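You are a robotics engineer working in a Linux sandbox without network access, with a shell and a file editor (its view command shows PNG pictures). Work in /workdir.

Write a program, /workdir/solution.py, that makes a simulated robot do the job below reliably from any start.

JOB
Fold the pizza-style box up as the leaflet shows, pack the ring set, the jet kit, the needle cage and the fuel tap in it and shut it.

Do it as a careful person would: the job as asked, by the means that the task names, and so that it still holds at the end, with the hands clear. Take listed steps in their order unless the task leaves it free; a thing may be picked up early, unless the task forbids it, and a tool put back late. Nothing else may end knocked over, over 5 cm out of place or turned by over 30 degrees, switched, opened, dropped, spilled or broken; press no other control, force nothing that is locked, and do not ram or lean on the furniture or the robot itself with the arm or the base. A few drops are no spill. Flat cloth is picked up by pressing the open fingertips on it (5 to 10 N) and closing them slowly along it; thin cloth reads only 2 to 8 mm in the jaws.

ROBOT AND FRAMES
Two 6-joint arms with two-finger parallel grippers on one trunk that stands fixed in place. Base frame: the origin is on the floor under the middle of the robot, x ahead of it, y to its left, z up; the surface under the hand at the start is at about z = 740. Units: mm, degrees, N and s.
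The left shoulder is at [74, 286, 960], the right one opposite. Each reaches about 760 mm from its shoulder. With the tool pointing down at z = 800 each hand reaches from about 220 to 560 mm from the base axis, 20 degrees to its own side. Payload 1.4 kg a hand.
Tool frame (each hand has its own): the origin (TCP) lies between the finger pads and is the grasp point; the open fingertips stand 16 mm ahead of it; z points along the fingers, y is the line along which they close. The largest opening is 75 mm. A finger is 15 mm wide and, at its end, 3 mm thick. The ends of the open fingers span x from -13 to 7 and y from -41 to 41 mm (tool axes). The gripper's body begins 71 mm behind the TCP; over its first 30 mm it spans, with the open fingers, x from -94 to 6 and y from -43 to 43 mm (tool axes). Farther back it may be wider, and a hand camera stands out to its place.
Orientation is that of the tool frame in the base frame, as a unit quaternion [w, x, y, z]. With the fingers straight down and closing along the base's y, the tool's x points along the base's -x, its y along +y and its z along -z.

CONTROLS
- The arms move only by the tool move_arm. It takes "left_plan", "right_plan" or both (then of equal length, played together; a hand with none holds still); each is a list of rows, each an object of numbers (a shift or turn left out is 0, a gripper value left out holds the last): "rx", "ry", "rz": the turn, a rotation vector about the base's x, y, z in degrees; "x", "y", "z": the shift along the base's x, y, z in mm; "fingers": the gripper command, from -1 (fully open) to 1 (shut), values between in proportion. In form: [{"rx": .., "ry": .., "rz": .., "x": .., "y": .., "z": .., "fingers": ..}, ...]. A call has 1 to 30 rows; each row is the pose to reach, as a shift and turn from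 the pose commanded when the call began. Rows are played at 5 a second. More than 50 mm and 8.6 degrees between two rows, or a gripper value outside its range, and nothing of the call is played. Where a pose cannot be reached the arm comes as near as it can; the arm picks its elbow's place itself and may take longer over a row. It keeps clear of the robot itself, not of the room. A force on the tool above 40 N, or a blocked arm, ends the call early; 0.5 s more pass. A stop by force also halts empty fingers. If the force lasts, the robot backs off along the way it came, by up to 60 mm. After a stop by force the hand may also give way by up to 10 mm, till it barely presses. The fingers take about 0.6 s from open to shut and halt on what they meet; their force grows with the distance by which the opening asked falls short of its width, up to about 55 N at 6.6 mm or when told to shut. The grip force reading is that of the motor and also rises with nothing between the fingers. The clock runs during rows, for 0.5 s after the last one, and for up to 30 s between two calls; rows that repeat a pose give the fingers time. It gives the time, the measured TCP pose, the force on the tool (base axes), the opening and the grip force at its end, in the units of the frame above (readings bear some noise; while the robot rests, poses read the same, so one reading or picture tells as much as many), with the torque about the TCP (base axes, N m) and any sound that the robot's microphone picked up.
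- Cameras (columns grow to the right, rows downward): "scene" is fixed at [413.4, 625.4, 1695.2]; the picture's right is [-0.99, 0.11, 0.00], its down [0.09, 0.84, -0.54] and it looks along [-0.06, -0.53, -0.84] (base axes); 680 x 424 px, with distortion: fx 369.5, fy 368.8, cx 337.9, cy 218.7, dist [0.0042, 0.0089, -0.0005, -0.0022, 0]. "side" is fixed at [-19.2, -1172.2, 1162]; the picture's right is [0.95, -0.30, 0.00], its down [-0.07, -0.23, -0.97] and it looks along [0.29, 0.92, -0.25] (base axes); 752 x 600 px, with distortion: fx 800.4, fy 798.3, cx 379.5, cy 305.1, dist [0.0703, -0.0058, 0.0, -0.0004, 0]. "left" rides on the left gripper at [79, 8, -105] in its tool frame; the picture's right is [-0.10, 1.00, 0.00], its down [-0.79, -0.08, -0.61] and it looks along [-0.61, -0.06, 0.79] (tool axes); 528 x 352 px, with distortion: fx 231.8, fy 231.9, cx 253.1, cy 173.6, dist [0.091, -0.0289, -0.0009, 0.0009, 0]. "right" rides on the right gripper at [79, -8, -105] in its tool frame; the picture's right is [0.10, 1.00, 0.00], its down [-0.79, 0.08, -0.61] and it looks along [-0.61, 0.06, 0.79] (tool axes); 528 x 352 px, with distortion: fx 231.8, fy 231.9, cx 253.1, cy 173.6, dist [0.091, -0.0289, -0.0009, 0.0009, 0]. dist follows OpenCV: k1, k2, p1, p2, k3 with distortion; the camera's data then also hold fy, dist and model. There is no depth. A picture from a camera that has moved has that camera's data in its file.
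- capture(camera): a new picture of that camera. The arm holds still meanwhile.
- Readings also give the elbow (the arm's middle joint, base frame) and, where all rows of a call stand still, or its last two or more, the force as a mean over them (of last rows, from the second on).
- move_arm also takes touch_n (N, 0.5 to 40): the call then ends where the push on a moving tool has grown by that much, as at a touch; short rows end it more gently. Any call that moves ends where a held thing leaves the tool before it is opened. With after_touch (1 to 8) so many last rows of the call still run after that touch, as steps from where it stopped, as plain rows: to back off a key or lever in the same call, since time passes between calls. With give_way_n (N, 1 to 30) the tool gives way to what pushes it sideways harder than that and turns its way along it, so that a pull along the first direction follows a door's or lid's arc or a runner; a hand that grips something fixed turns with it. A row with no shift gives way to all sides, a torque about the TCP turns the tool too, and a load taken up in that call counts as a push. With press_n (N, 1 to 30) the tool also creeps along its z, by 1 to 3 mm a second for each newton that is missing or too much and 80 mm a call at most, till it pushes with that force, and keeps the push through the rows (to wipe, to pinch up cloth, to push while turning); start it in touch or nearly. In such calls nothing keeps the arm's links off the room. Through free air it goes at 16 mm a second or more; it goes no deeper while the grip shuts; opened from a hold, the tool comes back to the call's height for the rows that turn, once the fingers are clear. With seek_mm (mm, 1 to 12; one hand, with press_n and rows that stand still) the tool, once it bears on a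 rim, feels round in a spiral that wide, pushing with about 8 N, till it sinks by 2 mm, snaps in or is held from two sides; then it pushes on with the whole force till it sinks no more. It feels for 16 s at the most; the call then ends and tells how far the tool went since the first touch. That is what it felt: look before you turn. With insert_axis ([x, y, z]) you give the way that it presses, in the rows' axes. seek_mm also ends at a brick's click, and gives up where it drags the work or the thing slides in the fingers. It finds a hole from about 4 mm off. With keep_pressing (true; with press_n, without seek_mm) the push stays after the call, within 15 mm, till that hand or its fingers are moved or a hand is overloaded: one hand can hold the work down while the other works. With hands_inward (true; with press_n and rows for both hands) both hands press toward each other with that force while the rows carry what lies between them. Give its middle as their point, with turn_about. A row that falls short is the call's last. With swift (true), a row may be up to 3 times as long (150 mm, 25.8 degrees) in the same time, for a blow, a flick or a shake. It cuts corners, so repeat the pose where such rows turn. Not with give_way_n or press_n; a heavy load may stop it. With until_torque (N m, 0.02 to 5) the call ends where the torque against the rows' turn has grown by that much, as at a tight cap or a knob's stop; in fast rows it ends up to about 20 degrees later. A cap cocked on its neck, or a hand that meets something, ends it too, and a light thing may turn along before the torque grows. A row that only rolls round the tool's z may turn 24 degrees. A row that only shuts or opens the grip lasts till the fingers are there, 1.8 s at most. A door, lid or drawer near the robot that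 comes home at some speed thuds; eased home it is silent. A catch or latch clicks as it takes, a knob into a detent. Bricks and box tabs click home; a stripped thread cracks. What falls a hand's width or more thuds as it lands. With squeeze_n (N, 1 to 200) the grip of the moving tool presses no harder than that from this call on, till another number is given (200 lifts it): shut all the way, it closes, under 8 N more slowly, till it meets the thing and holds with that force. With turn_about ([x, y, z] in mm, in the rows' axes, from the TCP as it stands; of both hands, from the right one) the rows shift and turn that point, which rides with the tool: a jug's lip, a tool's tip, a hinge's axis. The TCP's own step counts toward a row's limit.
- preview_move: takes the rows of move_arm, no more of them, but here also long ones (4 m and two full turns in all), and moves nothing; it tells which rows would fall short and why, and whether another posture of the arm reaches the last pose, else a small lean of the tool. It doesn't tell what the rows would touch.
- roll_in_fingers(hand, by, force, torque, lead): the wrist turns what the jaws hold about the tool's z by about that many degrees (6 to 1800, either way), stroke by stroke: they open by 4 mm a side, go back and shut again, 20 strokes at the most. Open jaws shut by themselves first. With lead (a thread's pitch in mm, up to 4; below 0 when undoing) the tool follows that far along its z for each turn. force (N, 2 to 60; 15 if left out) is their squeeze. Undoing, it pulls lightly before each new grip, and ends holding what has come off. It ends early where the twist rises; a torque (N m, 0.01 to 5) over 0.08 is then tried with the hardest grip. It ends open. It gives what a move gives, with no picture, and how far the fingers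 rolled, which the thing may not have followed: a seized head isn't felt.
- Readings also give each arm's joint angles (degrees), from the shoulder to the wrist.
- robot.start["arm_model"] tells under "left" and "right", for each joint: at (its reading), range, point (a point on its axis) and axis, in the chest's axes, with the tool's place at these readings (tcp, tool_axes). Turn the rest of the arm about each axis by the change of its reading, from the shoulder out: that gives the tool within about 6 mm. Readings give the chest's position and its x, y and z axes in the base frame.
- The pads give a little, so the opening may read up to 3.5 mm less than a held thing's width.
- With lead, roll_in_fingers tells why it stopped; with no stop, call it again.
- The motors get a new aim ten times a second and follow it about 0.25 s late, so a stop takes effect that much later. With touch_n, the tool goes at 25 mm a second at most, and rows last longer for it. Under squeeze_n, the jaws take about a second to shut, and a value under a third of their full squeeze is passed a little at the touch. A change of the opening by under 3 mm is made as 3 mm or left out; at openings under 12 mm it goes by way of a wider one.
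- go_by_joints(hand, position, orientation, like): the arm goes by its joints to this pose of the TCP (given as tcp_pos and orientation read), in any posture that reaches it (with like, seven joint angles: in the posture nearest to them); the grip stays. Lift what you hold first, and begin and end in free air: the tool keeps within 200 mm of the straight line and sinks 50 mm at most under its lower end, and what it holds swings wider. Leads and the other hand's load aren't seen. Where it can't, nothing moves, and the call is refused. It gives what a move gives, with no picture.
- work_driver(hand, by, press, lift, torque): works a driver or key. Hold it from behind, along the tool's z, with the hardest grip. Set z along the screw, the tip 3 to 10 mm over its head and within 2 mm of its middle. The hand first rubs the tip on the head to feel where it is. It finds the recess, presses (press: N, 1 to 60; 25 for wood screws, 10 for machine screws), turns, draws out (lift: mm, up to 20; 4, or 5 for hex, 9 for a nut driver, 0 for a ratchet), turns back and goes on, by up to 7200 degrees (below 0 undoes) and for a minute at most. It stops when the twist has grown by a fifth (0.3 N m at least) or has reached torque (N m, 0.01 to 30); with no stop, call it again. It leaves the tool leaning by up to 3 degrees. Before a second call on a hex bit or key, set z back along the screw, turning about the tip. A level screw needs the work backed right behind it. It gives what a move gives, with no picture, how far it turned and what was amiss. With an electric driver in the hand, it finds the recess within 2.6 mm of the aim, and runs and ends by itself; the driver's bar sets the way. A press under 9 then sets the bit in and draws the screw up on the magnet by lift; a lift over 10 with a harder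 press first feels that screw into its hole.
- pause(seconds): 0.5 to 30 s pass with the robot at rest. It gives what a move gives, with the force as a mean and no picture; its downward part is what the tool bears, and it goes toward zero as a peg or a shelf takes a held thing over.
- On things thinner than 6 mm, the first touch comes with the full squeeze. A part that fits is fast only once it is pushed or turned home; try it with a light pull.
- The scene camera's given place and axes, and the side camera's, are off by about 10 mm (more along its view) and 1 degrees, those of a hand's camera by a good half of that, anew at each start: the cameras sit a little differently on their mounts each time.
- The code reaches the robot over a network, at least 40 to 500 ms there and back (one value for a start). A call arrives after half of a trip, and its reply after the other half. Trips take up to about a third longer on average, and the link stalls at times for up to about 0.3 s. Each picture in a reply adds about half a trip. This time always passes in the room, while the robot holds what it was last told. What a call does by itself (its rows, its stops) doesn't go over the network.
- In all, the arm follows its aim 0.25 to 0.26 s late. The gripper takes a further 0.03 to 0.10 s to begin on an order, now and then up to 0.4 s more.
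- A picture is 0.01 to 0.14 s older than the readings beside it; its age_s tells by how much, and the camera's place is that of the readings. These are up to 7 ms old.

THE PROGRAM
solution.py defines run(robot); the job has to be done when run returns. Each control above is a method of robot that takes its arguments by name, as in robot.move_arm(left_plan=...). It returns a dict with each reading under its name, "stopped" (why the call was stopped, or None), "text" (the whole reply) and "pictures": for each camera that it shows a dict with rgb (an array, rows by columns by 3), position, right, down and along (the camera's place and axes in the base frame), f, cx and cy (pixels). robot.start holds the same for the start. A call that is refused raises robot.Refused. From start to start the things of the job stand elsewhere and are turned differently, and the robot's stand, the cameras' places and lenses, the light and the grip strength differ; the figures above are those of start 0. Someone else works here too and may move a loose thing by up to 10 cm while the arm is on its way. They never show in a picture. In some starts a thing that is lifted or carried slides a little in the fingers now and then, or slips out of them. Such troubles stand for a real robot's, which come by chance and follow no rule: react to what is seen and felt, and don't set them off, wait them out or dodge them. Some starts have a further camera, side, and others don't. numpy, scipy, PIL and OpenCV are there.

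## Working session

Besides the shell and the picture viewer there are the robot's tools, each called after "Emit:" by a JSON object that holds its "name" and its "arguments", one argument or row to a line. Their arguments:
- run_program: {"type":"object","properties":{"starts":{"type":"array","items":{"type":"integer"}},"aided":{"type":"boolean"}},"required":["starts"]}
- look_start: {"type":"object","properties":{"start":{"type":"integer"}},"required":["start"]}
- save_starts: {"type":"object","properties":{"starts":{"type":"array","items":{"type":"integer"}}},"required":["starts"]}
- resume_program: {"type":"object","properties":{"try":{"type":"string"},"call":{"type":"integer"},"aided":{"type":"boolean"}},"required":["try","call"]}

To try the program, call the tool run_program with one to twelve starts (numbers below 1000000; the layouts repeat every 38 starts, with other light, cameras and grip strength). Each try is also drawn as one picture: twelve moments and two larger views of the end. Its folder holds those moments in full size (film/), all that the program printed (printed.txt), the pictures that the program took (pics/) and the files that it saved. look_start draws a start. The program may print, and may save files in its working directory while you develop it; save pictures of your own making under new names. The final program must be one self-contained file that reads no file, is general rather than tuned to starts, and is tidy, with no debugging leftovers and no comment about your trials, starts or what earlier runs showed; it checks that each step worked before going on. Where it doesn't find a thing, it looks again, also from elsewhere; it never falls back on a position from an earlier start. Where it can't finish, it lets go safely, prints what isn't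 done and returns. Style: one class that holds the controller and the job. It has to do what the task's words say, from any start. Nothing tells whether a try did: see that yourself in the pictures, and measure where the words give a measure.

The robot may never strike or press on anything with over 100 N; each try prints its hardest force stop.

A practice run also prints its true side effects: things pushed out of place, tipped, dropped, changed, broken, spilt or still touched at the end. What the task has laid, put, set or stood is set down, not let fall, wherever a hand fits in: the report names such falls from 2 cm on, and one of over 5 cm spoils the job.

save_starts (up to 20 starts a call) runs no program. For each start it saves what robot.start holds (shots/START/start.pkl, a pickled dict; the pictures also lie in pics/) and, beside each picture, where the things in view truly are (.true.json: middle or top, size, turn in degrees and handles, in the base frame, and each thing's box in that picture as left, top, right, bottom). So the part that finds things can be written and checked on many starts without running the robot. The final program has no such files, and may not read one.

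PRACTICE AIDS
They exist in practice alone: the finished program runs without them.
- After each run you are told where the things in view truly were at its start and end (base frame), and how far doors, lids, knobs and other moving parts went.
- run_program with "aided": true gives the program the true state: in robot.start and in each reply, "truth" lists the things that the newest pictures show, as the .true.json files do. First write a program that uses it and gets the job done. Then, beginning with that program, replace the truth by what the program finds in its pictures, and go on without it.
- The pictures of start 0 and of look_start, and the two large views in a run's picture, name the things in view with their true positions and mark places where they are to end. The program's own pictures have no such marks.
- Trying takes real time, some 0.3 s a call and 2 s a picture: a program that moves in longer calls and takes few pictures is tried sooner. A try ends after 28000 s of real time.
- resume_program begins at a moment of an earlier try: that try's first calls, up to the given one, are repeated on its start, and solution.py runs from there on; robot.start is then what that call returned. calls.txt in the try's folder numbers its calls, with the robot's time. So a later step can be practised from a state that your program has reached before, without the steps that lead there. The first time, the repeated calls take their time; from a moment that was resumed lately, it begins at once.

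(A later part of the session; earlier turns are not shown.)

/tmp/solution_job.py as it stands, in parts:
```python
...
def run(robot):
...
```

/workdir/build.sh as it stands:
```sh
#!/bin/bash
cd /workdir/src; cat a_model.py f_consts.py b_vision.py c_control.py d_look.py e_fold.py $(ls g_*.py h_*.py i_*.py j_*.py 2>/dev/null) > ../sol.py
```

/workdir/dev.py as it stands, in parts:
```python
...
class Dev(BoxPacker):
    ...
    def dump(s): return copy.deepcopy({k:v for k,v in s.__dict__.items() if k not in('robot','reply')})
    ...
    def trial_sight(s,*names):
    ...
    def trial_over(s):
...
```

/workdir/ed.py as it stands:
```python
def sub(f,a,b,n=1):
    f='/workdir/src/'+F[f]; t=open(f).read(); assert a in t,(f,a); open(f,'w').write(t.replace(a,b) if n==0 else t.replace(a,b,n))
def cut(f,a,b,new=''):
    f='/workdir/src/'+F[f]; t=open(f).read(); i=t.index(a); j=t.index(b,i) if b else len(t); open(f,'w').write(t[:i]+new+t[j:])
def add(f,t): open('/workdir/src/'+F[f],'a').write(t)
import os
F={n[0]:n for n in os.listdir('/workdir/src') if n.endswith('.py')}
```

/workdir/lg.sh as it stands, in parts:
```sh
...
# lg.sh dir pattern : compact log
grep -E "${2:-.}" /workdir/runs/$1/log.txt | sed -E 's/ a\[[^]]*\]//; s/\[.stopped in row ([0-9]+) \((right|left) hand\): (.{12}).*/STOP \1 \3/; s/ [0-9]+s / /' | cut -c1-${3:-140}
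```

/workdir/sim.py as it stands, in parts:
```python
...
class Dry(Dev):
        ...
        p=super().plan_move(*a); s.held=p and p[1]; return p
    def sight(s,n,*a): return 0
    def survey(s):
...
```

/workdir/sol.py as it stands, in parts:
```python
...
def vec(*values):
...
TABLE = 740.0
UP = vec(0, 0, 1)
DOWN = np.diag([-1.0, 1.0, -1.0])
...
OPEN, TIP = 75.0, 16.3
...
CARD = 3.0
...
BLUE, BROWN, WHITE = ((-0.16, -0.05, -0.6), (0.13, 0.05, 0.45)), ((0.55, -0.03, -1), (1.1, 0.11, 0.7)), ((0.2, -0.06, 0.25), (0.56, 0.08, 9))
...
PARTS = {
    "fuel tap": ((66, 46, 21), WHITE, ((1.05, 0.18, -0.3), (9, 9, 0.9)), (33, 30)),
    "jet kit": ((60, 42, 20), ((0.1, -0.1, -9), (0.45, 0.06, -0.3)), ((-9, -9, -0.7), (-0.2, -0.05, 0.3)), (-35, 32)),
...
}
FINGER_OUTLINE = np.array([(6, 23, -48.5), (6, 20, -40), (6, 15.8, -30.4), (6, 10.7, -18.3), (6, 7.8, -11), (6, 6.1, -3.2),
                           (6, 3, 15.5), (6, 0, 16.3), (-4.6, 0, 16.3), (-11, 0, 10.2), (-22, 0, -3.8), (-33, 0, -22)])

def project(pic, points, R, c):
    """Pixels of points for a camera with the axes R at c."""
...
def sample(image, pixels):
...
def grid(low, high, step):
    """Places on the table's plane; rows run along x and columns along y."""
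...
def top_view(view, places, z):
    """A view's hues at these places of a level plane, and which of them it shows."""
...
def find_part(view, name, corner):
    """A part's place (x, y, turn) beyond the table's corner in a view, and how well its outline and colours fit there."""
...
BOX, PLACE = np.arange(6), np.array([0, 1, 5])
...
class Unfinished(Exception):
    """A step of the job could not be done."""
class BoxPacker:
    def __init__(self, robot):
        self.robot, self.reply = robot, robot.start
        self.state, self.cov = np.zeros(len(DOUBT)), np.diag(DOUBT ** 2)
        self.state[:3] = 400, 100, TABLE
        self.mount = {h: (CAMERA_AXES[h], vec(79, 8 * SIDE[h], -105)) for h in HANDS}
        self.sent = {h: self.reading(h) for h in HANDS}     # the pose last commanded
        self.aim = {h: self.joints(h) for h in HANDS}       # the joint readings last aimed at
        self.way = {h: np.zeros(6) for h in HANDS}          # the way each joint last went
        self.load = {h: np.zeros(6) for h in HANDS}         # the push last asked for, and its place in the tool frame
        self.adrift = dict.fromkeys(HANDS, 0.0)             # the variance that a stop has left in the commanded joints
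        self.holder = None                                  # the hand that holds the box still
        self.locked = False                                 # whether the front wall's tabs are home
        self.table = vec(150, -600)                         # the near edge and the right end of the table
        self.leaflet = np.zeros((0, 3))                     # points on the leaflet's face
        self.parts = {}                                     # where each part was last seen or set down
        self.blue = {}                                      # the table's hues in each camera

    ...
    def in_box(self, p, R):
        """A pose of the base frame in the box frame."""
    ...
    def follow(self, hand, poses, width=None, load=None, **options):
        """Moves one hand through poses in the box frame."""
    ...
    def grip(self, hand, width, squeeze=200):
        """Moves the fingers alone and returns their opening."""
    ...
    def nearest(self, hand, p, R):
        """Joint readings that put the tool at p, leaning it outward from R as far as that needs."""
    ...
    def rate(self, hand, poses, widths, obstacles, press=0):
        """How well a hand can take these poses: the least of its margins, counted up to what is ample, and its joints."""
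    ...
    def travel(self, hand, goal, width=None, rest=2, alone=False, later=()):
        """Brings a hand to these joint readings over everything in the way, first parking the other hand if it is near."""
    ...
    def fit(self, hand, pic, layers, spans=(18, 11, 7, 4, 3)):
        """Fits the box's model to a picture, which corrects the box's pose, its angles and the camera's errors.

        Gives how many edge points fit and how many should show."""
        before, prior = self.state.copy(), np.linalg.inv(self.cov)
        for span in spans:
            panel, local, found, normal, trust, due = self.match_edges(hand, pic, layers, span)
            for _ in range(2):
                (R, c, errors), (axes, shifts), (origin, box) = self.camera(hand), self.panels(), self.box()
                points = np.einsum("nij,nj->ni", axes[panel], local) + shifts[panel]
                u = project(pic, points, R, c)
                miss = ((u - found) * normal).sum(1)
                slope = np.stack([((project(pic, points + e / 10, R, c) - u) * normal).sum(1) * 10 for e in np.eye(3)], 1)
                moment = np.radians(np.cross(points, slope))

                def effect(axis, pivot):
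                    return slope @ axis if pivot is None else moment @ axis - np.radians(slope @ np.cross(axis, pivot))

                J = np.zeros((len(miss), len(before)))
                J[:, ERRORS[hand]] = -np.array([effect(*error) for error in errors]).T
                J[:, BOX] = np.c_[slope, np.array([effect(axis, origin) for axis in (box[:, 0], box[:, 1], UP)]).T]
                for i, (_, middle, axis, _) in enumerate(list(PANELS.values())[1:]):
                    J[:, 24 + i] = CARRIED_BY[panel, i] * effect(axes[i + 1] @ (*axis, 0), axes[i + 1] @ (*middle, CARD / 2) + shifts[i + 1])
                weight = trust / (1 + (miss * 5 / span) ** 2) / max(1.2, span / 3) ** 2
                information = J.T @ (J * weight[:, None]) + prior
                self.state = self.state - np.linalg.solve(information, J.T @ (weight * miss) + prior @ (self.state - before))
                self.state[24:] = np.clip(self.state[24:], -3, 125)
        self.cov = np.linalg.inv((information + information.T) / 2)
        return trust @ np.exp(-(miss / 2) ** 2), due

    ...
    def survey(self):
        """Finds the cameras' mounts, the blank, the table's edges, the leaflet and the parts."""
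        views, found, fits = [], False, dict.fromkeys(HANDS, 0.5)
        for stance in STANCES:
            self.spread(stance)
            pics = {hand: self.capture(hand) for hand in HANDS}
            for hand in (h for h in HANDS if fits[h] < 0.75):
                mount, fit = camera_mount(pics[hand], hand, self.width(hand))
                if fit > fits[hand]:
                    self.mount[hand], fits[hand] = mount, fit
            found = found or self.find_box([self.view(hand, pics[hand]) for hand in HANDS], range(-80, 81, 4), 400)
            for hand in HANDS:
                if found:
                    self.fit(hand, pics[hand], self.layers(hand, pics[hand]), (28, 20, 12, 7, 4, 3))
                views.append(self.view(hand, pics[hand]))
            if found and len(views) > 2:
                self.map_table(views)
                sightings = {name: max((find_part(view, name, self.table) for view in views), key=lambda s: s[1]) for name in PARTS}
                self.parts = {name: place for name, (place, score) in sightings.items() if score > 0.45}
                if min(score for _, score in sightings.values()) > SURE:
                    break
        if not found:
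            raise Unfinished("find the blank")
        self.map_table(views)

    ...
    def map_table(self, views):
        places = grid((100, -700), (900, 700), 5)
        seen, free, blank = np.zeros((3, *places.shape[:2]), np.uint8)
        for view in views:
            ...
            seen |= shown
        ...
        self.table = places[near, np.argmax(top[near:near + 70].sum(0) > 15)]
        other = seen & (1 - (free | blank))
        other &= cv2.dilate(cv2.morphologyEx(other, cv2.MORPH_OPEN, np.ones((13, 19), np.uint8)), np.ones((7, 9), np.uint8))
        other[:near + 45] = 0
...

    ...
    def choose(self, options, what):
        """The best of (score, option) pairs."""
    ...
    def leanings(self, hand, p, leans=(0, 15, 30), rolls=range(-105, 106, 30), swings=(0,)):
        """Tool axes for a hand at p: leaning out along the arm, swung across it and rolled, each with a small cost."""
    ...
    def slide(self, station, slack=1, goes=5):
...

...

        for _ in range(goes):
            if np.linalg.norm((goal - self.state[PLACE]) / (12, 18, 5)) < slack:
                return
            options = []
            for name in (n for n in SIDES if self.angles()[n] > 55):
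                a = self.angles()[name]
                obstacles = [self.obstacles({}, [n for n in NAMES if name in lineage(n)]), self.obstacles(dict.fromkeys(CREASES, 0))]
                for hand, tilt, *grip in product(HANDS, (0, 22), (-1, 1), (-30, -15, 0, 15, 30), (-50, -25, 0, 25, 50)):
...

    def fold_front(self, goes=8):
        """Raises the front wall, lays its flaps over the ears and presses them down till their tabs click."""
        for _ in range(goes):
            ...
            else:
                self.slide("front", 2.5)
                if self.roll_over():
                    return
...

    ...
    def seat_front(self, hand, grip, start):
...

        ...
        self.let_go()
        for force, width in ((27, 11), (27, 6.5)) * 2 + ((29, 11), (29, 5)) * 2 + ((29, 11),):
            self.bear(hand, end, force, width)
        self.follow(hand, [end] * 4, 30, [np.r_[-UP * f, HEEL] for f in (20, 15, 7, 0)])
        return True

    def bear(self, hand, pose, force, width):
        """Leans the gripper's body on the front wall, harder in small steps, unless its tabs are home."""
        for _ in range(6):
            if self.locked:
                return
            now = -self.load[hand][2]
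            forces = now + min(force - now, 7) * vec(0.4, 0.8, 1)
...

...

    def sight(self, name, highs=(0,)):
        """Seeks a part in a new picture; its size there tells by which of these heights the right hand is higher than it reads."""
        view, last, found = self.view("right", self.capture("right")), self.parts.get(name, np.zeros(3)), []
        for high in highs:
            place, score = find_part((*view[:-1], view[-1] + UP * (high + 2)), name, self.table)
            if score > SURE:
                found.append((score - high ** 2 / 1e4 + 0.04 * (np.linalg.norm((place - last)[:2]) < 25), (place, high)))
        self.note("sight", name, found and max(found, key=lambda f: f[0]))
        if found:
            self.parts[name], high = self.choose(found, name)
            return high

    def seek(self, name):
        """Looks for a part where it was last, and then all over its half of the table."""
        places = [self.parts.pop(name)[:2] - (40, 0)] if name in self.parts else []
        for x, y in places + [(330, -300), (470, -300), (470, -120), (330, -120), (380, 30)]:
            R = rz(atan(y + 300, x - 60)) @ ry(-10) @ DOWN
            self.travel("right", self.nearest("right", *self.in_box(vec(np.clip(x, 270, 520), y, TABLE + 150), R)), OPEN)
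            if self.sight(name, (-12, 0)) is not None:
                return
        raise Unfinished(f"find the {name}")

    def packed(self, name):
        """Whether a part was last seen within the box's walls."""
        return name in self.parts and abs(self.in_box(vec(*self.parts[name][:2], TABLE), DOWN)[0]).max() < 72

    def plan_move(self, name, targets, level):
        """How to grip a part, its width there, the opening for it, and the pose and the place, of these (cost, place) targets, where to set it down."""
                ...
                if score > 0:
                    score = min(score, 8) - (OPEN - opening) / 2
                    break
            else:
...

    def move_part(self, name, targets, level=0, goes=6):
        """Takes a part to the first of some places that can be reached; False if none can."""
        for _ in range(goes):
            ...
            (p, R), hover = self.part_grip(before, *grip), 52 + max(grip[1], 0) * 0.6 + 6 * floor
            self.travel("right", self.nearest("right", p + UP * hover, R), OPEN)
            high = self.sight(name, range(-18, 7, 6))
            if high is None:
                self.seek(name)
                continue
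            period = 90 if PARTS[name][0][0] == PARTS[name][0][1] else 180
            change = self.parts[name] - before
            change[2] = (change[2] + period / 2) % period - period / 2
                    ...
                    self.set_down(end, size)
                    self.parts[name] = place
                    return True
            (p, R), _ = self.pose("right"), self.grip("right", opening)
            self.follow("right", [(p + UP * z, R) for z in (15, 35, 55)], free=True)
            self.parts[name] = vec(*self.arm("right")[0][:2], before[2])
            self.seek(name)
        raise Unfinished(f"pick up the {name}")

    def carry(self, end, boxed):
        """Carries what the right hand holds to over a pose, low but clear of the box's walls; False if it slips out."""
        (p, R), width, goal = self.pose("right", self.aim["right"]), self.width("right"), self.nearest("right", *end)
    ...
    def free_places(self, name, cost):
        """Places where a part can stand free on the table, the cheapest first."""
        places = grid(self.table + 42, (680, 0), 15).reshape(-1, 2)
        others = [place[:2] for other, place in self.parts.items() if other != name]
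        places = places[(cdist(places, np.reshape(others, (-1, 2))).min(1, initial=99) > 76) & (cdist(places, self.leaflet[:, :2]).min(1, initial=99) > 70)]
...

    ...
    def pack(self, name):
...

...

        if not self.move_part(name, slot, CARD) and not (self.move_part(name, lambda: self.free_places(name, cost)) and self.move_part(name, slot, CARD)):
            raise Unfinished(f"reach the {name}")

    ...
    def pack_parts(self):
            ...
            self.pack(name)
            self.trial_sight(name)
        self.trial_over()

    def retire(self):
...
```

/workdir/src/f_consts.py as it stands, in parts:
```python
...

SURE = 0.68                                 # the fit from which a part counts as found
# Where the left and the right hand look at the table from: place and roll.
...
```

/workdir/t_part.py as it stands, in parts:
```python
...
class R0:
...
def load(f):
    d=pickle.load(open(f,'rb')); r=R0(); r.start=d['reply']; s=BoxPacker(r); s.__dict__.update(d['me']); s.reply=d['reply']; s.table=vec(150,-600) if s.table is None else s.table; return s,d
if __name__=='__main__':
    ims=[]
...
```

View /workdir/v/m.png

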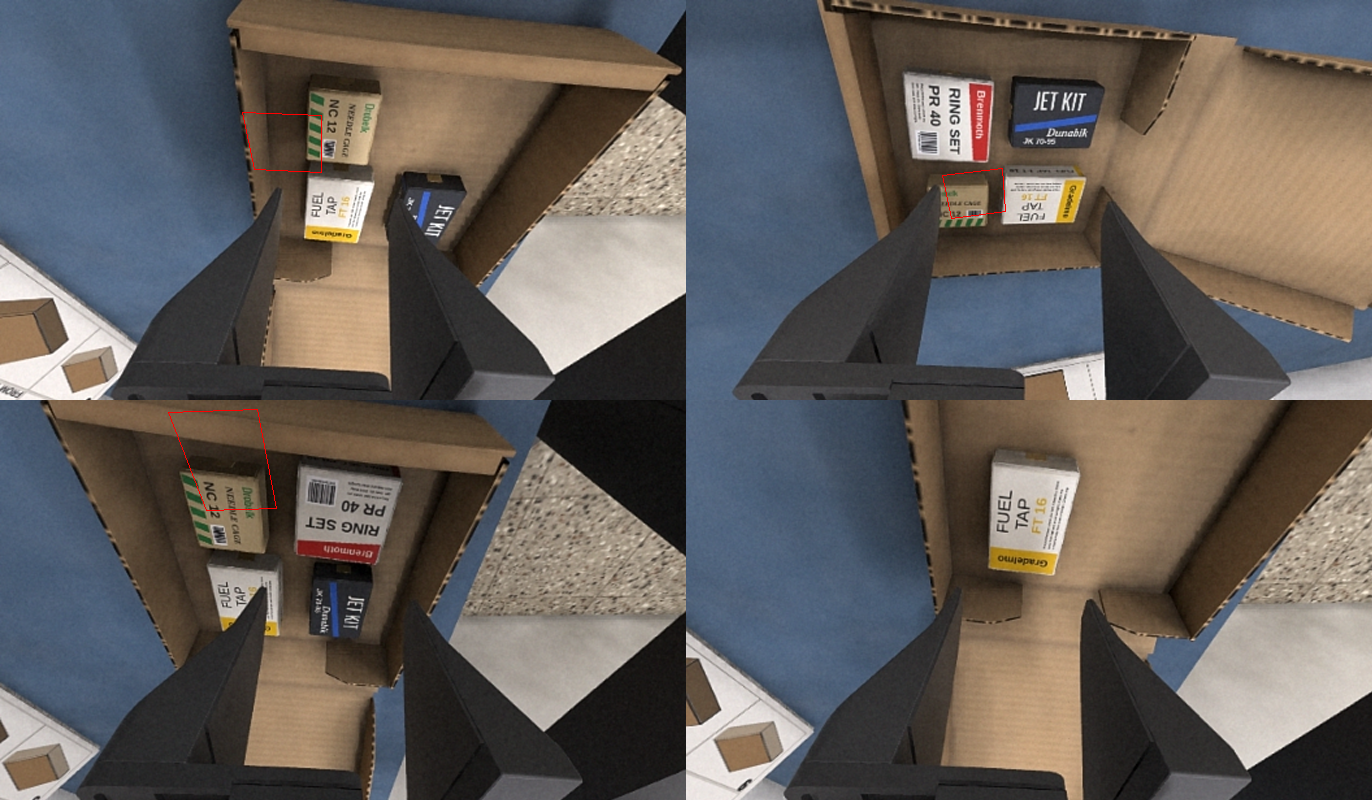

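```bash
cd /workdir; cat > e1.py <<'EOF'
from ed import *
cut('i','    def sight(','    def packed(','''    def sight(self, name, highs=(0,)):
        """Seeks a part in a new picture, with a liking for its last place; gives the fit, the place, and by which of these heights
        the right hand is higher than it reads, as told by the part's size."""
        view, last, found = self.view("right", self.capture("right")), self.parts.get(name, np.zeros(3)), [(0, None, 0)]
        for high in highs:
            place, score = find_part((*view[:-1], view[-1] + UP * (high + 2)), name, self.table)
            if score:
                found.append((score - high ** 2 / 1e4 + 0.08 * (np.linalg.norm((place - last)[:2]) < 25), place, high))
        self.note("sight", name, *max(found, key=lambda sighting: sighting[0]))
        return max(found, key=lambda sighting: sighting[0])

    def seek(self, name):
        """Looks for a part where it was last, and then all over its half of the table."""
        last, sightings = [self.parts[name][:2]] if name in self.parts else [], []
        for spot in last + [(320, -340), (480, -330), (620, -220), (470, -140), (310, -140), (400, 20)]:
            spot, obstacles, options = self.in_box(vec(*spot, TABLE), DOWN)[0], [self.obstacles()], []
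            for R, cost in self.leanings("right", spot, range(-30, 51, 10), range(-90, 91, 30)):
                score, path = self.rate("right", [(spot - R[:, 2] * 145, R)], OPEN, obstacles)
                options += [(score - 4 * cost, path[0])] * int(score > 4)
            if options:
                self.travel("right", self.choose(options, name), OPEN)
                sightings.append(self.sight(name, (-12, 0))[:2])
                if sightings[-1][0] > SURE:
                    break
        self.parts[name] = self.choose([sighting for sighting in sightings if sighting[0] > LIKELY], f"find the {name}")

''')
sub('i','def plan_move(self, name, targets, level):','def plan_move(self, name, targets, level, failed):')
sub('i','''                    score = min(score, 8) - (OPEN - opening) / 2
''','''                    score = min(score, 8) - (OPEN - opening) / 2 - sum(8 for grip in failed if abs(grip[0] - way) < 45 and grip[1] == lean)
''')
sub('i','''        for _ in range(goes):
            if name not in self.parts:
                self.seek(name)
            plan, before, floor = self.plan_move(name, targets(), level), self.parts[name], CARD * self.packed(name)
            if plan is None:
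                return False
''','''        failed = []
        for _ in range(goes):
            if name not in self.parts:
                self.seek(name)
            if level and np.linalg.norm((self.parts[name] - targets()[0][1])[:2]) < 15:
                return True
            plan, before, floor = self.plan_move(name, targets(), level, failed), self.parts[name], CARD * self.packed(name)
            if plan is None:
                return False
''')
sub('i','''            self.travel("right", self.nearest("right", p + UP * hover, R), OPEN)
            high = self.sight(name, range(-18, 7, 6))
            if high is None:
                self.seek(name)
                continue
''','''            if not self.travel("right", self.nearest("right", p + UP * hover, R), OPEN):
                failed.append(grip)
                continue
            score, seen, high = self.sight(name, range(-18, 7, 6))
            if score < SURE:
                failed.append(grip)
                self.seek(name)
                continue
            self.parts[name] = seen
''')
sub('i','change = self.parts[name] - before','change = seen - before')
sub('i','''                    self.parts[name] = place
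                    return True
            (p, R), _ =''','''                    self.parts[name] = place
                    score, seen, _ = self.sight(name)
                    if score > LIKELY and np.linalg.norm((seen - place)[:2]) < 50:
                        return True
                    self.seek(name)
                    if self.packed(name) or not level:
                        return True
                    continue
            failed.append(grip)
            (p, R), _ =''')
sub('i','goes=6):\n        """Takes a part','goes=8):\n        """Takes a part')
sub('i','''        places = grid(self.table + 42, (680, 0), 15).reshape(-1, 2)
''','''        places = self.room[(self.room < (680, 0)).all(1)]
''')
cut('i','        if not self.move_part(name, slot, CARD) and',None,'''        for _ in range(2):
            if self.move_part(name, slot, CARD) or self.packed(name):
                return
            self.move_part(name, lambda: self.free_places(name, cost))
        raise Unfinished(f"reach the {name}")
''')
sub('j','''            self.trial_sight(name)
        self.trial_over()
''','')
sub('f','SURE = 0.68                                 # the fit from which a part counts as found','SURE, LIKELY = 0.68, 0.44                   # the fits from which a part counts as found, and as worth a closer look')
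sub('d','if score > 0.45}','if score > LIKELY}')
sub('d','''        other = seen & (1 - (free | blank))
''','''        whole = cv2.morphologyEx(top | blank, cv2.MORPH_CLOSE, np.ones((13, 13), np.uint8))
        inland = (cv2.distanceTransform(whole, cv2.DIST_L2, 5) > 9) & (places[..., 0] > self.table[0] + 42)
        self.room = places[::3, ::3][inland[::3, ::3]]
        other = seen & (1 - (free | blank))
''')
sub('c','''        self.leaflet = np.zeros((0, 3)) ''','''        self.room = np.zeros((0, 2))                        # places well within the table's edges
        self.leaflet = np.zeros((0, 3)) ''')
cut('b','    "fuel tap": ((66','}\nFINGER_OUT','''    "ring set": ((54, 54, 18), WHITE, ((0.6, -9, -0.6), (9, -0.15, 0.6)), (-30, 42)),
    "jet kit": ((60, 42, 20), ((0.1, -0.1, -9), (0.45, 0.06, -0.3)), ((-9, -9, -0.7), (-0.2, -0.05, 0.3)), (37, 35)),
    "needle cage": ((45, 40, 20), ((0.45, 0, -0.9), (0.95, 0.16, 9)), ((0.1, 0.14, -0.4), (0.85, 9, 0.7)), (37, -34)),
    "fuel tap": ((66, 46, 21), WHITE, ((1.05, 0.18, -0.3), (9, 9, 0.9)), (-33, -30)),
''')
EOF
python3 e1.py; ./build.sh; ls t_*.py | tr '\n' ' '; cat > t_tab.py <<'EOF'
# re-run the survey offline from a run's saved looks; store table maps for the dry sim, draw the room
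from t_part import *
import glob,re
from multiprocessing import Pool
class Rep(BoxPacker):
    def spread(s,st): pass
    def capture(s,h):
        d=pickle.load(open(s.fs.pop(0),'rb')); s.reply=d['reply']; s.way=d['me']['way']; return d['pic']
    def note(s,*a): pass
def one(run):
    fs=sorted(glob.glob(run+'/look00[2-9].pkl')); d=pickle.load(open(fs[0],'rb')); r=R0(); r.start=d['reply']; s=Rep(r); s.fs=fs
    try: s.survey()
    except Exception as e: return run,repr(e),None
    lay=int(run.split('start')[1])%38; pickle.dump(dict(table=s.table,leaflet=s.leaflet,room=s.room),open(f'v/tab{lay}.pkl','wb'))
    im=np.zeros((160,280,3),np.uint8); P=lambda p:(int((700-p[1])/5),int((900-p[0])/5))
    places=grid((100,-700),(900,700),5)
    for f in sorted(glob.glob(run+'/look00[2-6].pkl'))[:4]:
        d=pickle.load(open(f,'rb')); s.reply=d['reply']; v=s.view(d['name'],d['pic']); _,sh=top_view(v,places,TABLE); rgb=sample(d['pic']['rgb'],project(d['pic'],np.dstack([places,np.full(places.shape[:2],TABLE)]),v[3],v[4])); im[sh[::-1,::-1]]=rgb[::-1,::-1,::-1][sh[::-1,::-1]]
    for p in s.room:
        if p[1]<0: cv2.circle(im,P(p),0,(0,255,255),-1)
    cv2.putText(im,str(lay),(130,15),0,.5,(0,0,255),1)
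    return run,(s.state[PLACE]-d['box']).round(),im[:,120:]
if __name__=='__main__':
    runs={}
    for r in sorted(glob.glob('runs/06[3-6]_start*')+glob.glob('runs/077_start*')):
        if len(glob.glob(r+'/look00[2-9].pkl'))>=4: runs[int(r.split('start')[1])%38]=r
    with Pool(2) as p: R=p.map(one,[runs[k] for k in sorted(runs)],1)
    print(*[f'{r.split("start")[1]}:{e}' for r,e,_ in R]); ims=[i for *_,i in R if i is not None]; ims+=[ims[0]*0]*(-len(ims)%6)
    cv2.imwrite('v/m.png',cv2.resize(np.vstack([np.hstack(ims[i:i+6]) for i in range(0,len(ims),6)]),None,fx=1.5,fy=1.5))
EOF
OMP_NUM_THREADS=1 python3 t_tab.py
```

```text
t_body.py t_body2.py t_body3.py t_cal.py t_d5.py t_ear.py t_edge.py t_edge2.py t_edge3.py t_edge4.py t_edge5.py t_ekf.py t_env.py t_fing.py t_fing2.py t_fit.py t_give.py t_heel.py t_id.py t_id2.py t_id3.py t_id4.py t_id5.py t_it.py t_lost.py t_map.py t_map2.py t_p2.py t_p3.py t_part.py t_part2.py t_part3.py t_pick.py t_pick2.py t_pose.py t_prev.py t_prev2.py t_raw.py t_reach.py t_regain.py t_srv.py t_str.py t_tab.py t_worst.py 76:[ 7. -0.  0.] 77:[  1. -16.  -1.] 78:[-6. -2. -1.] 41:[ 1. -2. -0.] 80:[3. 2. 0.] 43:[ 6. -0.  1.] 44:[14. -2. -0.] 7:[ 2. -5. -1.] 8:[11. -6. -1.] 47:[ 25. -10.  -1.] 86:[9. 7. 1.] 11:[ 3. -5. -1.] 12:[-6.  7.  1.] 51:[-2. 10.  2.] 91:[-9.  8.  2.] 20:[ 2. 15.  2.] 106:[-8. 13.  2.]
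```

View /workdir/v/m.png

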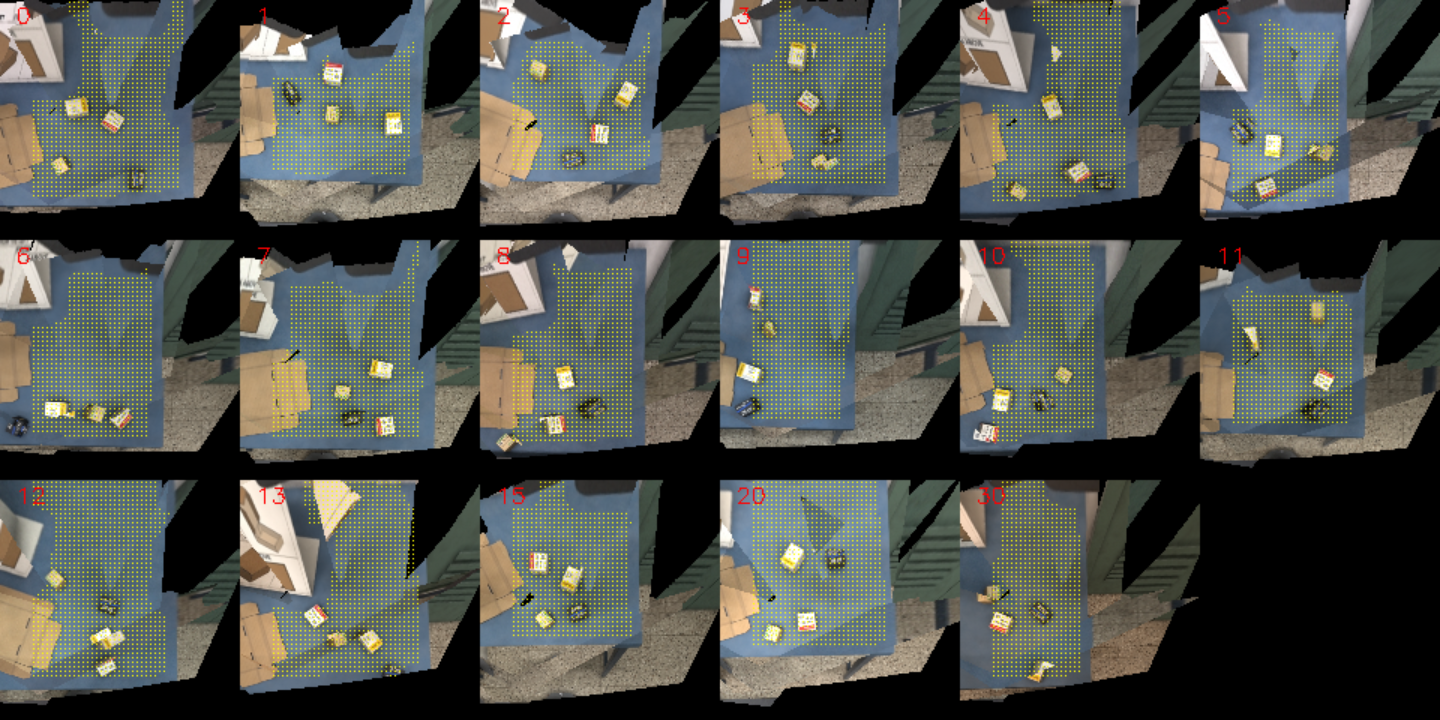

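```bash
cd /workdir; cat > e1.py <<'EOF'
from ed import *
cut('g','        for force, width in ((27, 11), (27, 6.5))','        self.follow(hand, [end] * 4','''        self.bear(hand, end, 27, 11)
        for force in (27, 27, 29, 29, 29):
            home = self.locked
            self.bear(hand, end, force, 6)
            self.bear(hand, end, force, 11)
            if home:
                break
''')
sub('g','''            if self.locked:
                return
            now =''','''            now =''')
sub('g','harder in small steps, unless its tabs are home.','harder in small steps, and then sets the fingers.')
EOF
python3 e1.py; ./build.sh; sed -i "s/def sight(s,n,\*a): return 0/def sight(s,n,*a): return .9,s.parts[n].copy(),0/; s/^        else: s.table=vec(260.*/&\n        s.room=d['room'] if os.path.exists(f) and 'room' in d else grid(s.table+45,(700,0),15).reshape(-1,2)/" sim.py; (OMP_NUM_THREADS=1 python3 sim.py $(seq 0 37) > /tmp/dry.txt 2>&1 &) ; for s in 77 78; do echo == $s; awk '/MARK turn_front_ears/{f=1} /MARK fold_front/{f=0} f' runs/077_start$s/log.txt | grep -E "roll_over|look|insist|seat|choose reach the front" | sed -E 's/ a\[[^]]*\]//; s/roll_over/ro/; s/stopped in row/st/; s/ \(right hand\): the//' | cut -c1-130 | awk 'NR>3' | head -$((s==77?52:42)); done
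```

```text
== 77
choose reach the front wall with both hands 24 38.0 [1 0 0] 46
157 look r 0.70 d [6. -3. 6.] boxerr [-5. -13. -1.] IW~20(24) |
164 look r 0.70 d [-11. -7. 1.] boxerr [4. -13. -1.] |
choose reach the front wall with both hands 18 32.5 [1 15 56] 41 left side
167 look l 0.68 d [14. -2. 0.] boxerr [-8. -10. -1.] |
172 look r 0.42 LOST d [0. 0. 0.] boxerr [-22. -12. -2.] |
179 look l 0.73 d [-5. -2. 1.] boxerr [-20. -11. -3.] LFE~84(74) |
179 look r 0.72 d [-11. 5. -4.] boxerr [-16. -12. -2.] LFE~83(74) |
179 look l 0.75 d [-3. 17. 1.] boxerr [-11. -8. -2.] LFE~86(74) |
179 look r 0.77 d [-0. 6. -4.] boxerr [-13. -14. -2.] LFE~84(74) IW~20(24) |
choose reach the front wall with both hands 18 34.0 [1 15 56] 45 left side
181 look l 0.70 d [1. 5. -3.] boxerr [-14. -13. -2.] LFE~83(74) |
186 look r 0.47 d [-18. 6. 2.] boxerr [-10. -19. -3.] IW~21(24) |
187 415s ro r:[-59 -166 62] e[-3 5 -1] F[9 -3 -4] w44/0 D11 |
188 416s ro r:[-62 -106 70] e[-8 6 0] F[7 -4 -3] w44/0 D14 | RFE=88 FW=86 WT=5 IW=27
189 417s ro r:[-58 -95 69] e[-8 4 0] F[-7 -2 2] w44/0 D18 | LFE=90 RFE=95 FW=90 WT=8 IW=33
190 418s ro r:[-55 -90 68] e[-6 4 5] F[7 -4 3] w40/1 D17 | RFE=99 WT=12 IW=46
191 420s ro r:[-54 -74 75] e[2 8 36] F[-3 -3 22] w24/0 D57 | RS=74 RFE=104 WT=18 IW=60
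192 423s ro r:[-57 -90 70] e[-1 -1 6] F[-8 1 4] w40/0 D8 | RFE=94 WT=12 IW=45
193 426s ro r:[-55 -75 70] e[1 7 32] F[-1 -2 21] w25/0 D53 | RS=79 RFE=96 WT=16 IW=78
194 428s ro r:[-57 -92 68] e[-1 -3 4] F[-7 0 3] w40/0 D7 | RS=77 RFE=90 FW=89 WT=10 IW=55
195 431s ro r:[-55 -75 68] e[1 7 30] F[-2 -2 20] w25/0 D51 | RS=79 RFE=92 FW=91 WT=13 IW=87
196 433s ro r:[-57 -91 66] e[-1 -2 3] F[-7 1 3] w40/0 D5 | RS=77 RFE=89 FW=89 WT=10 IW=62
197 436s ro r:[-55 -75 68] e[1 7 30] F[-3 -3 20] w25/0 D51 | RS=80 RFE=93 FW=91 WT=12 IW=87
198 438s ro r:[-57 -91 66] e[-1 -3 2] F[-8 0 3] w40/0 D5 | RS=77 RFE=88 FW=86 WT=10 IW=68
199 441s ro r:[-56 -73 69] e[0 9 31] F[-2 -2 21] w25/1 D52 | RS=79 RFE=96 FW=91 IW=84
200 444s ro r:[-58 -92 67] e[-2 -3 3] F[-7 1 3] w40/0 D7 | RS=77 RFE=88 FW=85 IW=66
201 446s ro r:[-56 -73 69] e[0 9 31] F[-2 -3 21] w25/1 D53 | RS=79 RFE=97 FW=91 WT=12 IW=83
202 449s ro r:[-58 -91 66] e[-2 -2 3] F[-7 1 3] w40/0 D6 | RS=77 RFE=88 FW=86 IW=68
203 451s ro r:[-56 -73 69] e[1 9 31] F[-2 -2 21] w25/1 D53 | RS=79 RFE=97 FW=91 IW=83
204 454s ro r:[-58 -91 67] e[-2 -2 3] F[-8 1 2] w40/0 D6 | RS=77 RFE=88 FW=86 WT=10 IW=67
205 456s ro r:[-56 -73 69] e[0 9 31] F[-1 -2 21] w25/1 D53 | RS=79 RFE=97 FW=91 WT=12 IW=84
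206 459s ro r:[-58 -91 67] e[-2 -2 3] F[-8 1 3] w40/0 D6 | RS=77 RFE=88 FW=85 WT=10 IW=67
207 462s ro r:[-56 -73 69] e[0 9 31] F[-2 -3 20] w25/1 D53 | RS=79 RFE=97 FW=91 WT=12 IW=83
208 464s ro r:[-58 -91 66] e[-1 -2 3] F[-8 2 4] w40/0 D6 | RS=77 RFE=88 FW=86 WT=10 IW=67
209 467s ro r:[-56 -72 70] e[1 10 31] F[-2 -2 19] w25/1 D53 | RS=79 RFE=97 FW=91 WT=12 IW=83
210 469s ro r:[-58 -91 67] e[-2 -2 3] F[-8 1 4] w40/0 D6 | RS=77 RFE=88 FW=85 IW=68
213 look r 0.60 d [1. -10. 2.] boxerr [-14. -15. -2.] WT~11(6) IW~64(50) |
choose reach the front wall with both hands 14 36.1 [1 0 48] 36
215 look r 0.59 d [-0. -4. -1.] boxerr [-11. -15. -2.] WT~13(6) IW~62(50) |
216 478s ro r:[-54 -131 64] e[-7 6 1] F[6 -4 -2] w44/0 D12 | RS=72 RFE=80 FW=64 WT=7 IW=57
217 479s ro r:[-48 -104 67] e[-5 8 -1] F[5 -4 -2] w44/0 D10 | RFE=86 FW=82
218 480s ro r:[-47 -93 66] e[-5 7 -3] F[7 -5 -2] w44/1 D9 | RFE=98 FW=90
219 482s ro r:[-46 -93 66] e[-4 2 0] F[5 -4 2] w40/1 D9 | RFE=100 WT=9 IW=62
220 484s ro r:[-45 -79 75] e[2 3 37] F[-3 -4 27] w25/0 D56 | RS=75 RFE=103 WT=11 IW=70
221 486s ro r:[-47 -92 66] e[0 -3 2] F[-6 1 3] w40/0 D5 | RFE=96 WT=10 IW=66
222 489s ro r:[-45 -79 70] e[2 3 32] F[-3 -4 25] w26/6 D51 | RS=79 IW=84
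223 491s ro r:[-47 -91 66] e[0 -2 3] F[-5 0 3] w40/0 D5 | RS=77 RFE=90 FW=89 IW=67
224 494s ro r:[-45 -80 66] e[2 2 28] F[-3 -3 23] w26/6 D47 | RS=80 RFE=91 FW=91 IW=94
225 496s ro r:[-47 -90 66] e[0 -2 2] F[-6 2 3] w40/0 D4 | RS=77 RFE=89 FW=88 IW=70
226 498s ro r:[-45 -80 67] e[2 2 29] F[-4 -3 22] w26/8 D48 | RS=79 RFE=91 FW=91 IW=93
227 501s ro r:[-47 -90 64] e[1 -2 1] F[-7 1 3] w40/0 D3 | RS=78 RFE=89 FW=89 IW=71
== 78
153 look r 0.74 d [2. -5. 0.] boxerr [-9. 4. -0.] WT~5(1) IW~22(28) |
choose reach the front wall with both hands 27 38.0 [1 0 0] 47
158 look r 0.63 d [5. -5. 5.] boxerr [-11. 10. -2.] WT~12(1) IW~14(28) |
165 look r 0.68 d [-5. 3. -1.] boxerr [-9. -6. -1.] |
choose reach the front wall with both hands 18 33.5 [1 15 56] 44 left side
168 look l 0.67 d [3. -6. 3.] boxerr [-11. -1. -1.] |
173 look r 0.49 d [-21. 8. -0.] boxerr [-13. -5. -1.] |
174 389s ro r:[-61 -161 66] e[-4 4 0] F[6 -2 -3] w44/0 D11 | FW=45
175 390s ro r:[-59 -106 70] e[-6 6 1] F[6 -3 -2] w44/0 D12 | RFE=87 FW=84 WT=4 IW=32
176 391s ro r:[-56 -93 68] e[-5 6 0] F[-6 -3 4] w44/0 D14 | RFE=95 FW=90 WT=7 IW=38
177 392s ro r:[-55 -89 68] e[-3 5 4] F[6 -3 2] w40/1 D15 | LFE=90 RFE=98 WT=10 IW=48
178 394s ro r:[-55 -73 74] e[1 9 35] F[-2 -4 23] w25/0 D54 | RS=74 RFE=103 WT=14 IW=62
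179 397s ro r:[-56 -90 69] e[0 -2 6] F[-7 -1 3] w40/0 D8 | RFE=94 WT=9 IW=47
180 399s ro r:[-55 -74 71] e[1 8 33] F[-1 -3 21] w25/1 D51 | RS=77 RFE=96 WT=12 IW=74
181 401s ro r:[-57 -90 67] e[-1 -1 4] F[-8 0 3] w40/0 D6 | RFE=91 WT=8 IW=53
182 404s ro r:[-56 -75 68] e[0 7 30] F[0 -2 21] w25/0 D48 | RS=79 WT=11 IW=85
183 406s ro r:[-57 -91 66] e[0 -2 3] F[-7 0 3] w40/0 D5 | WT=7 IW=60
184 408s ro r:[-56 -75 68] e[0 7 29] F[-2 -3 21] w26/0 D48 | WT=10 IW=87
185 411s ro r:[-57 -91 66] e[-1 -3 2] F[-7 1 3] w40/0 D5 | RS=77 RFE=89 FW=89 WT=7 IW=63
186 413s ro r:[-56 -74 68] e[0 8 29] F[-1 -3 21] w25/0 D48 | RS=79 RFE=93 FW=91 WT=10 IW=87
187 416s ro r:[-57 -91 66] e[-1 -3 2] F[-7 0 1] w40/0 D5 | RS=77 RFE=89 FW=88 WT=7 IW=64
188 418s ro r:[-56 -74 68] e[0 8 29] F[-2 -2 21] w25/0 D48 | RS=79 RFE=93 FW=91 WT=10 IW=87
189 420s ro r:[-57 -91 65] e[-1 -3 1] F[-6 0 4] w40/0 D5 | RS=77 RFE=89 FW=88 WT=8 IW=66
190 423s ro r:[-56 -73 68] e[0 9 30] F[-4 -3 20] w25/0 D49 | RS=79 RFE=94 FW=91 WT=10 IW=86
191 425s ro r:[-57 -91 66] e[-1 -2 2] F[-7 0 3] w40/0 D5 | RS=77 RFE=89 FW=88 WT=7 IW=65
192 427s ro r:[-57 -73 68] e[0 9 29] F[-2 -2 20] w25/0 D48 | RS=79 RFE=93 FW=91 WT=10 IW=87
193 430s ro r:[-57 -91 66] e[-1 -3 2] F[-8 0 4] w40/0 D5 | RS=77 RFE=89 FW=87 WT=7 IW=65
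194 432s ro r:[-57 -73 68] e[-1 9 29] F[-1 -3 21] w25/0 D49 | RS=79 RFE=94 FW=91 WT=10 IW=86
195 434s ro r:[-58 -91 65] e[-1 -2 2] F[-8 0 3] w40/0 D5 | RS=77 RFE=89 FW=88 WT=7 IW=66
196 437s ro r:[-57 -73 68] e[0 9 30] F[-3 -3 20] w25/0 D49 | RS=79 RFE=94 FW=91 WT=9 IW=86
197 439s ro r:[-57 -91 66] e[-1 -2 2] F[-6 0 3] w40/0 D5 | RS=77 RFE=89 FW=87 WT=7 IW=66
200 look r 0.58 d [3. -11. 1.] boxerr [-13. -4. -1.] WT~8(3) IW~58(50) |
choose reach the front wall with both hands 18 36.8 [1 0 48] 38
202 look r 0.62 d [2. -2. -1.] boxerr [-11. -0. -2.] RS~78(75) WT~-1(3) IW~63(50) |
203 448s ro r:[-52 -132 67] e[-5 4 0] F[5 -3 -2] w44/0 D11 | RS=72 RFE=80 FW=64 IW=54
204 449s ro r:[-48 -105 67] e[-4 5 -2] F[5 -4 -2] w44/0 D11 | RFE=87 FW=82 IW=56
205 450s ro r:[-48 -92 65] e[-4 5 -4] F[6 -3 -2] w44/0 D7 | RFE=97 FW=90 WT=5
206 451s ro r:[-48 -92 66] e[-4 2 -1] F[4 -4 4] w40/1 D6 | RFE=99 WT=7 IW=64
207 454s ro r:[-47 -78 73] e[0 4 35] F[-3 -5 26] w24/0 D52 | RS=75 RFE=102 WT=10 IW=73
208 456s ro r:[-47 -90 65] e[0 -2 2] F[1 0 5] w40/0 D9 | RFE=95 WT=8 IW=69
209 458s ro r:[-47 -78 67] e[0 4 29] F[-3 -4 24] w26/1 D46 | RS=79 WT=10 IW=87
210 461s ro r:[-47 -90 64] e[0 -2 1] F[0 0 5] w40/0 D9 | RFE=91 WT=8 IW=70
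```

```bash
cd /workdir; cat /tmp/dry.txt | tail -50; ls src; wc -l src/*; ls runs | tail -20
```

```text
0 24s MARK retire [380. 10. -8.] 657 ['END ok'] !!=[]
1 24s MARK retire [380. 10. -8.] 639 ['END ok'] !!=[]
a_model.py
b_vision.py
c_control.py
d_look.py
e_fold.py
f_consts.py
g_front.py
h_lid.py
i_parts.py
j_job.py
old_e_fold.txt
old_iron.txt
   230 src/a_model.py
   221 src/b_vision.py
   285 src/c_control.py
   287 src/d_look.py
   319 src/e_fold.py
    18 src/f_consts.py
   129 src/g_front.py
   114 src/h_lid.py
   201 src/i_parts.py
    51 src/j_job.py
   166 src/old_e_fold.txt
    34 src/old_iron.txt
  2055 total
069_start6
070_start10
071_start6
072_start10
073_start6
074_start10
075_start6
076_start10
077_start106
077_start41
077_start43
077_start44
077_start47
077_start51
077_start76
077_start77
077_start78
077_start80
077_start86
077_start91
```

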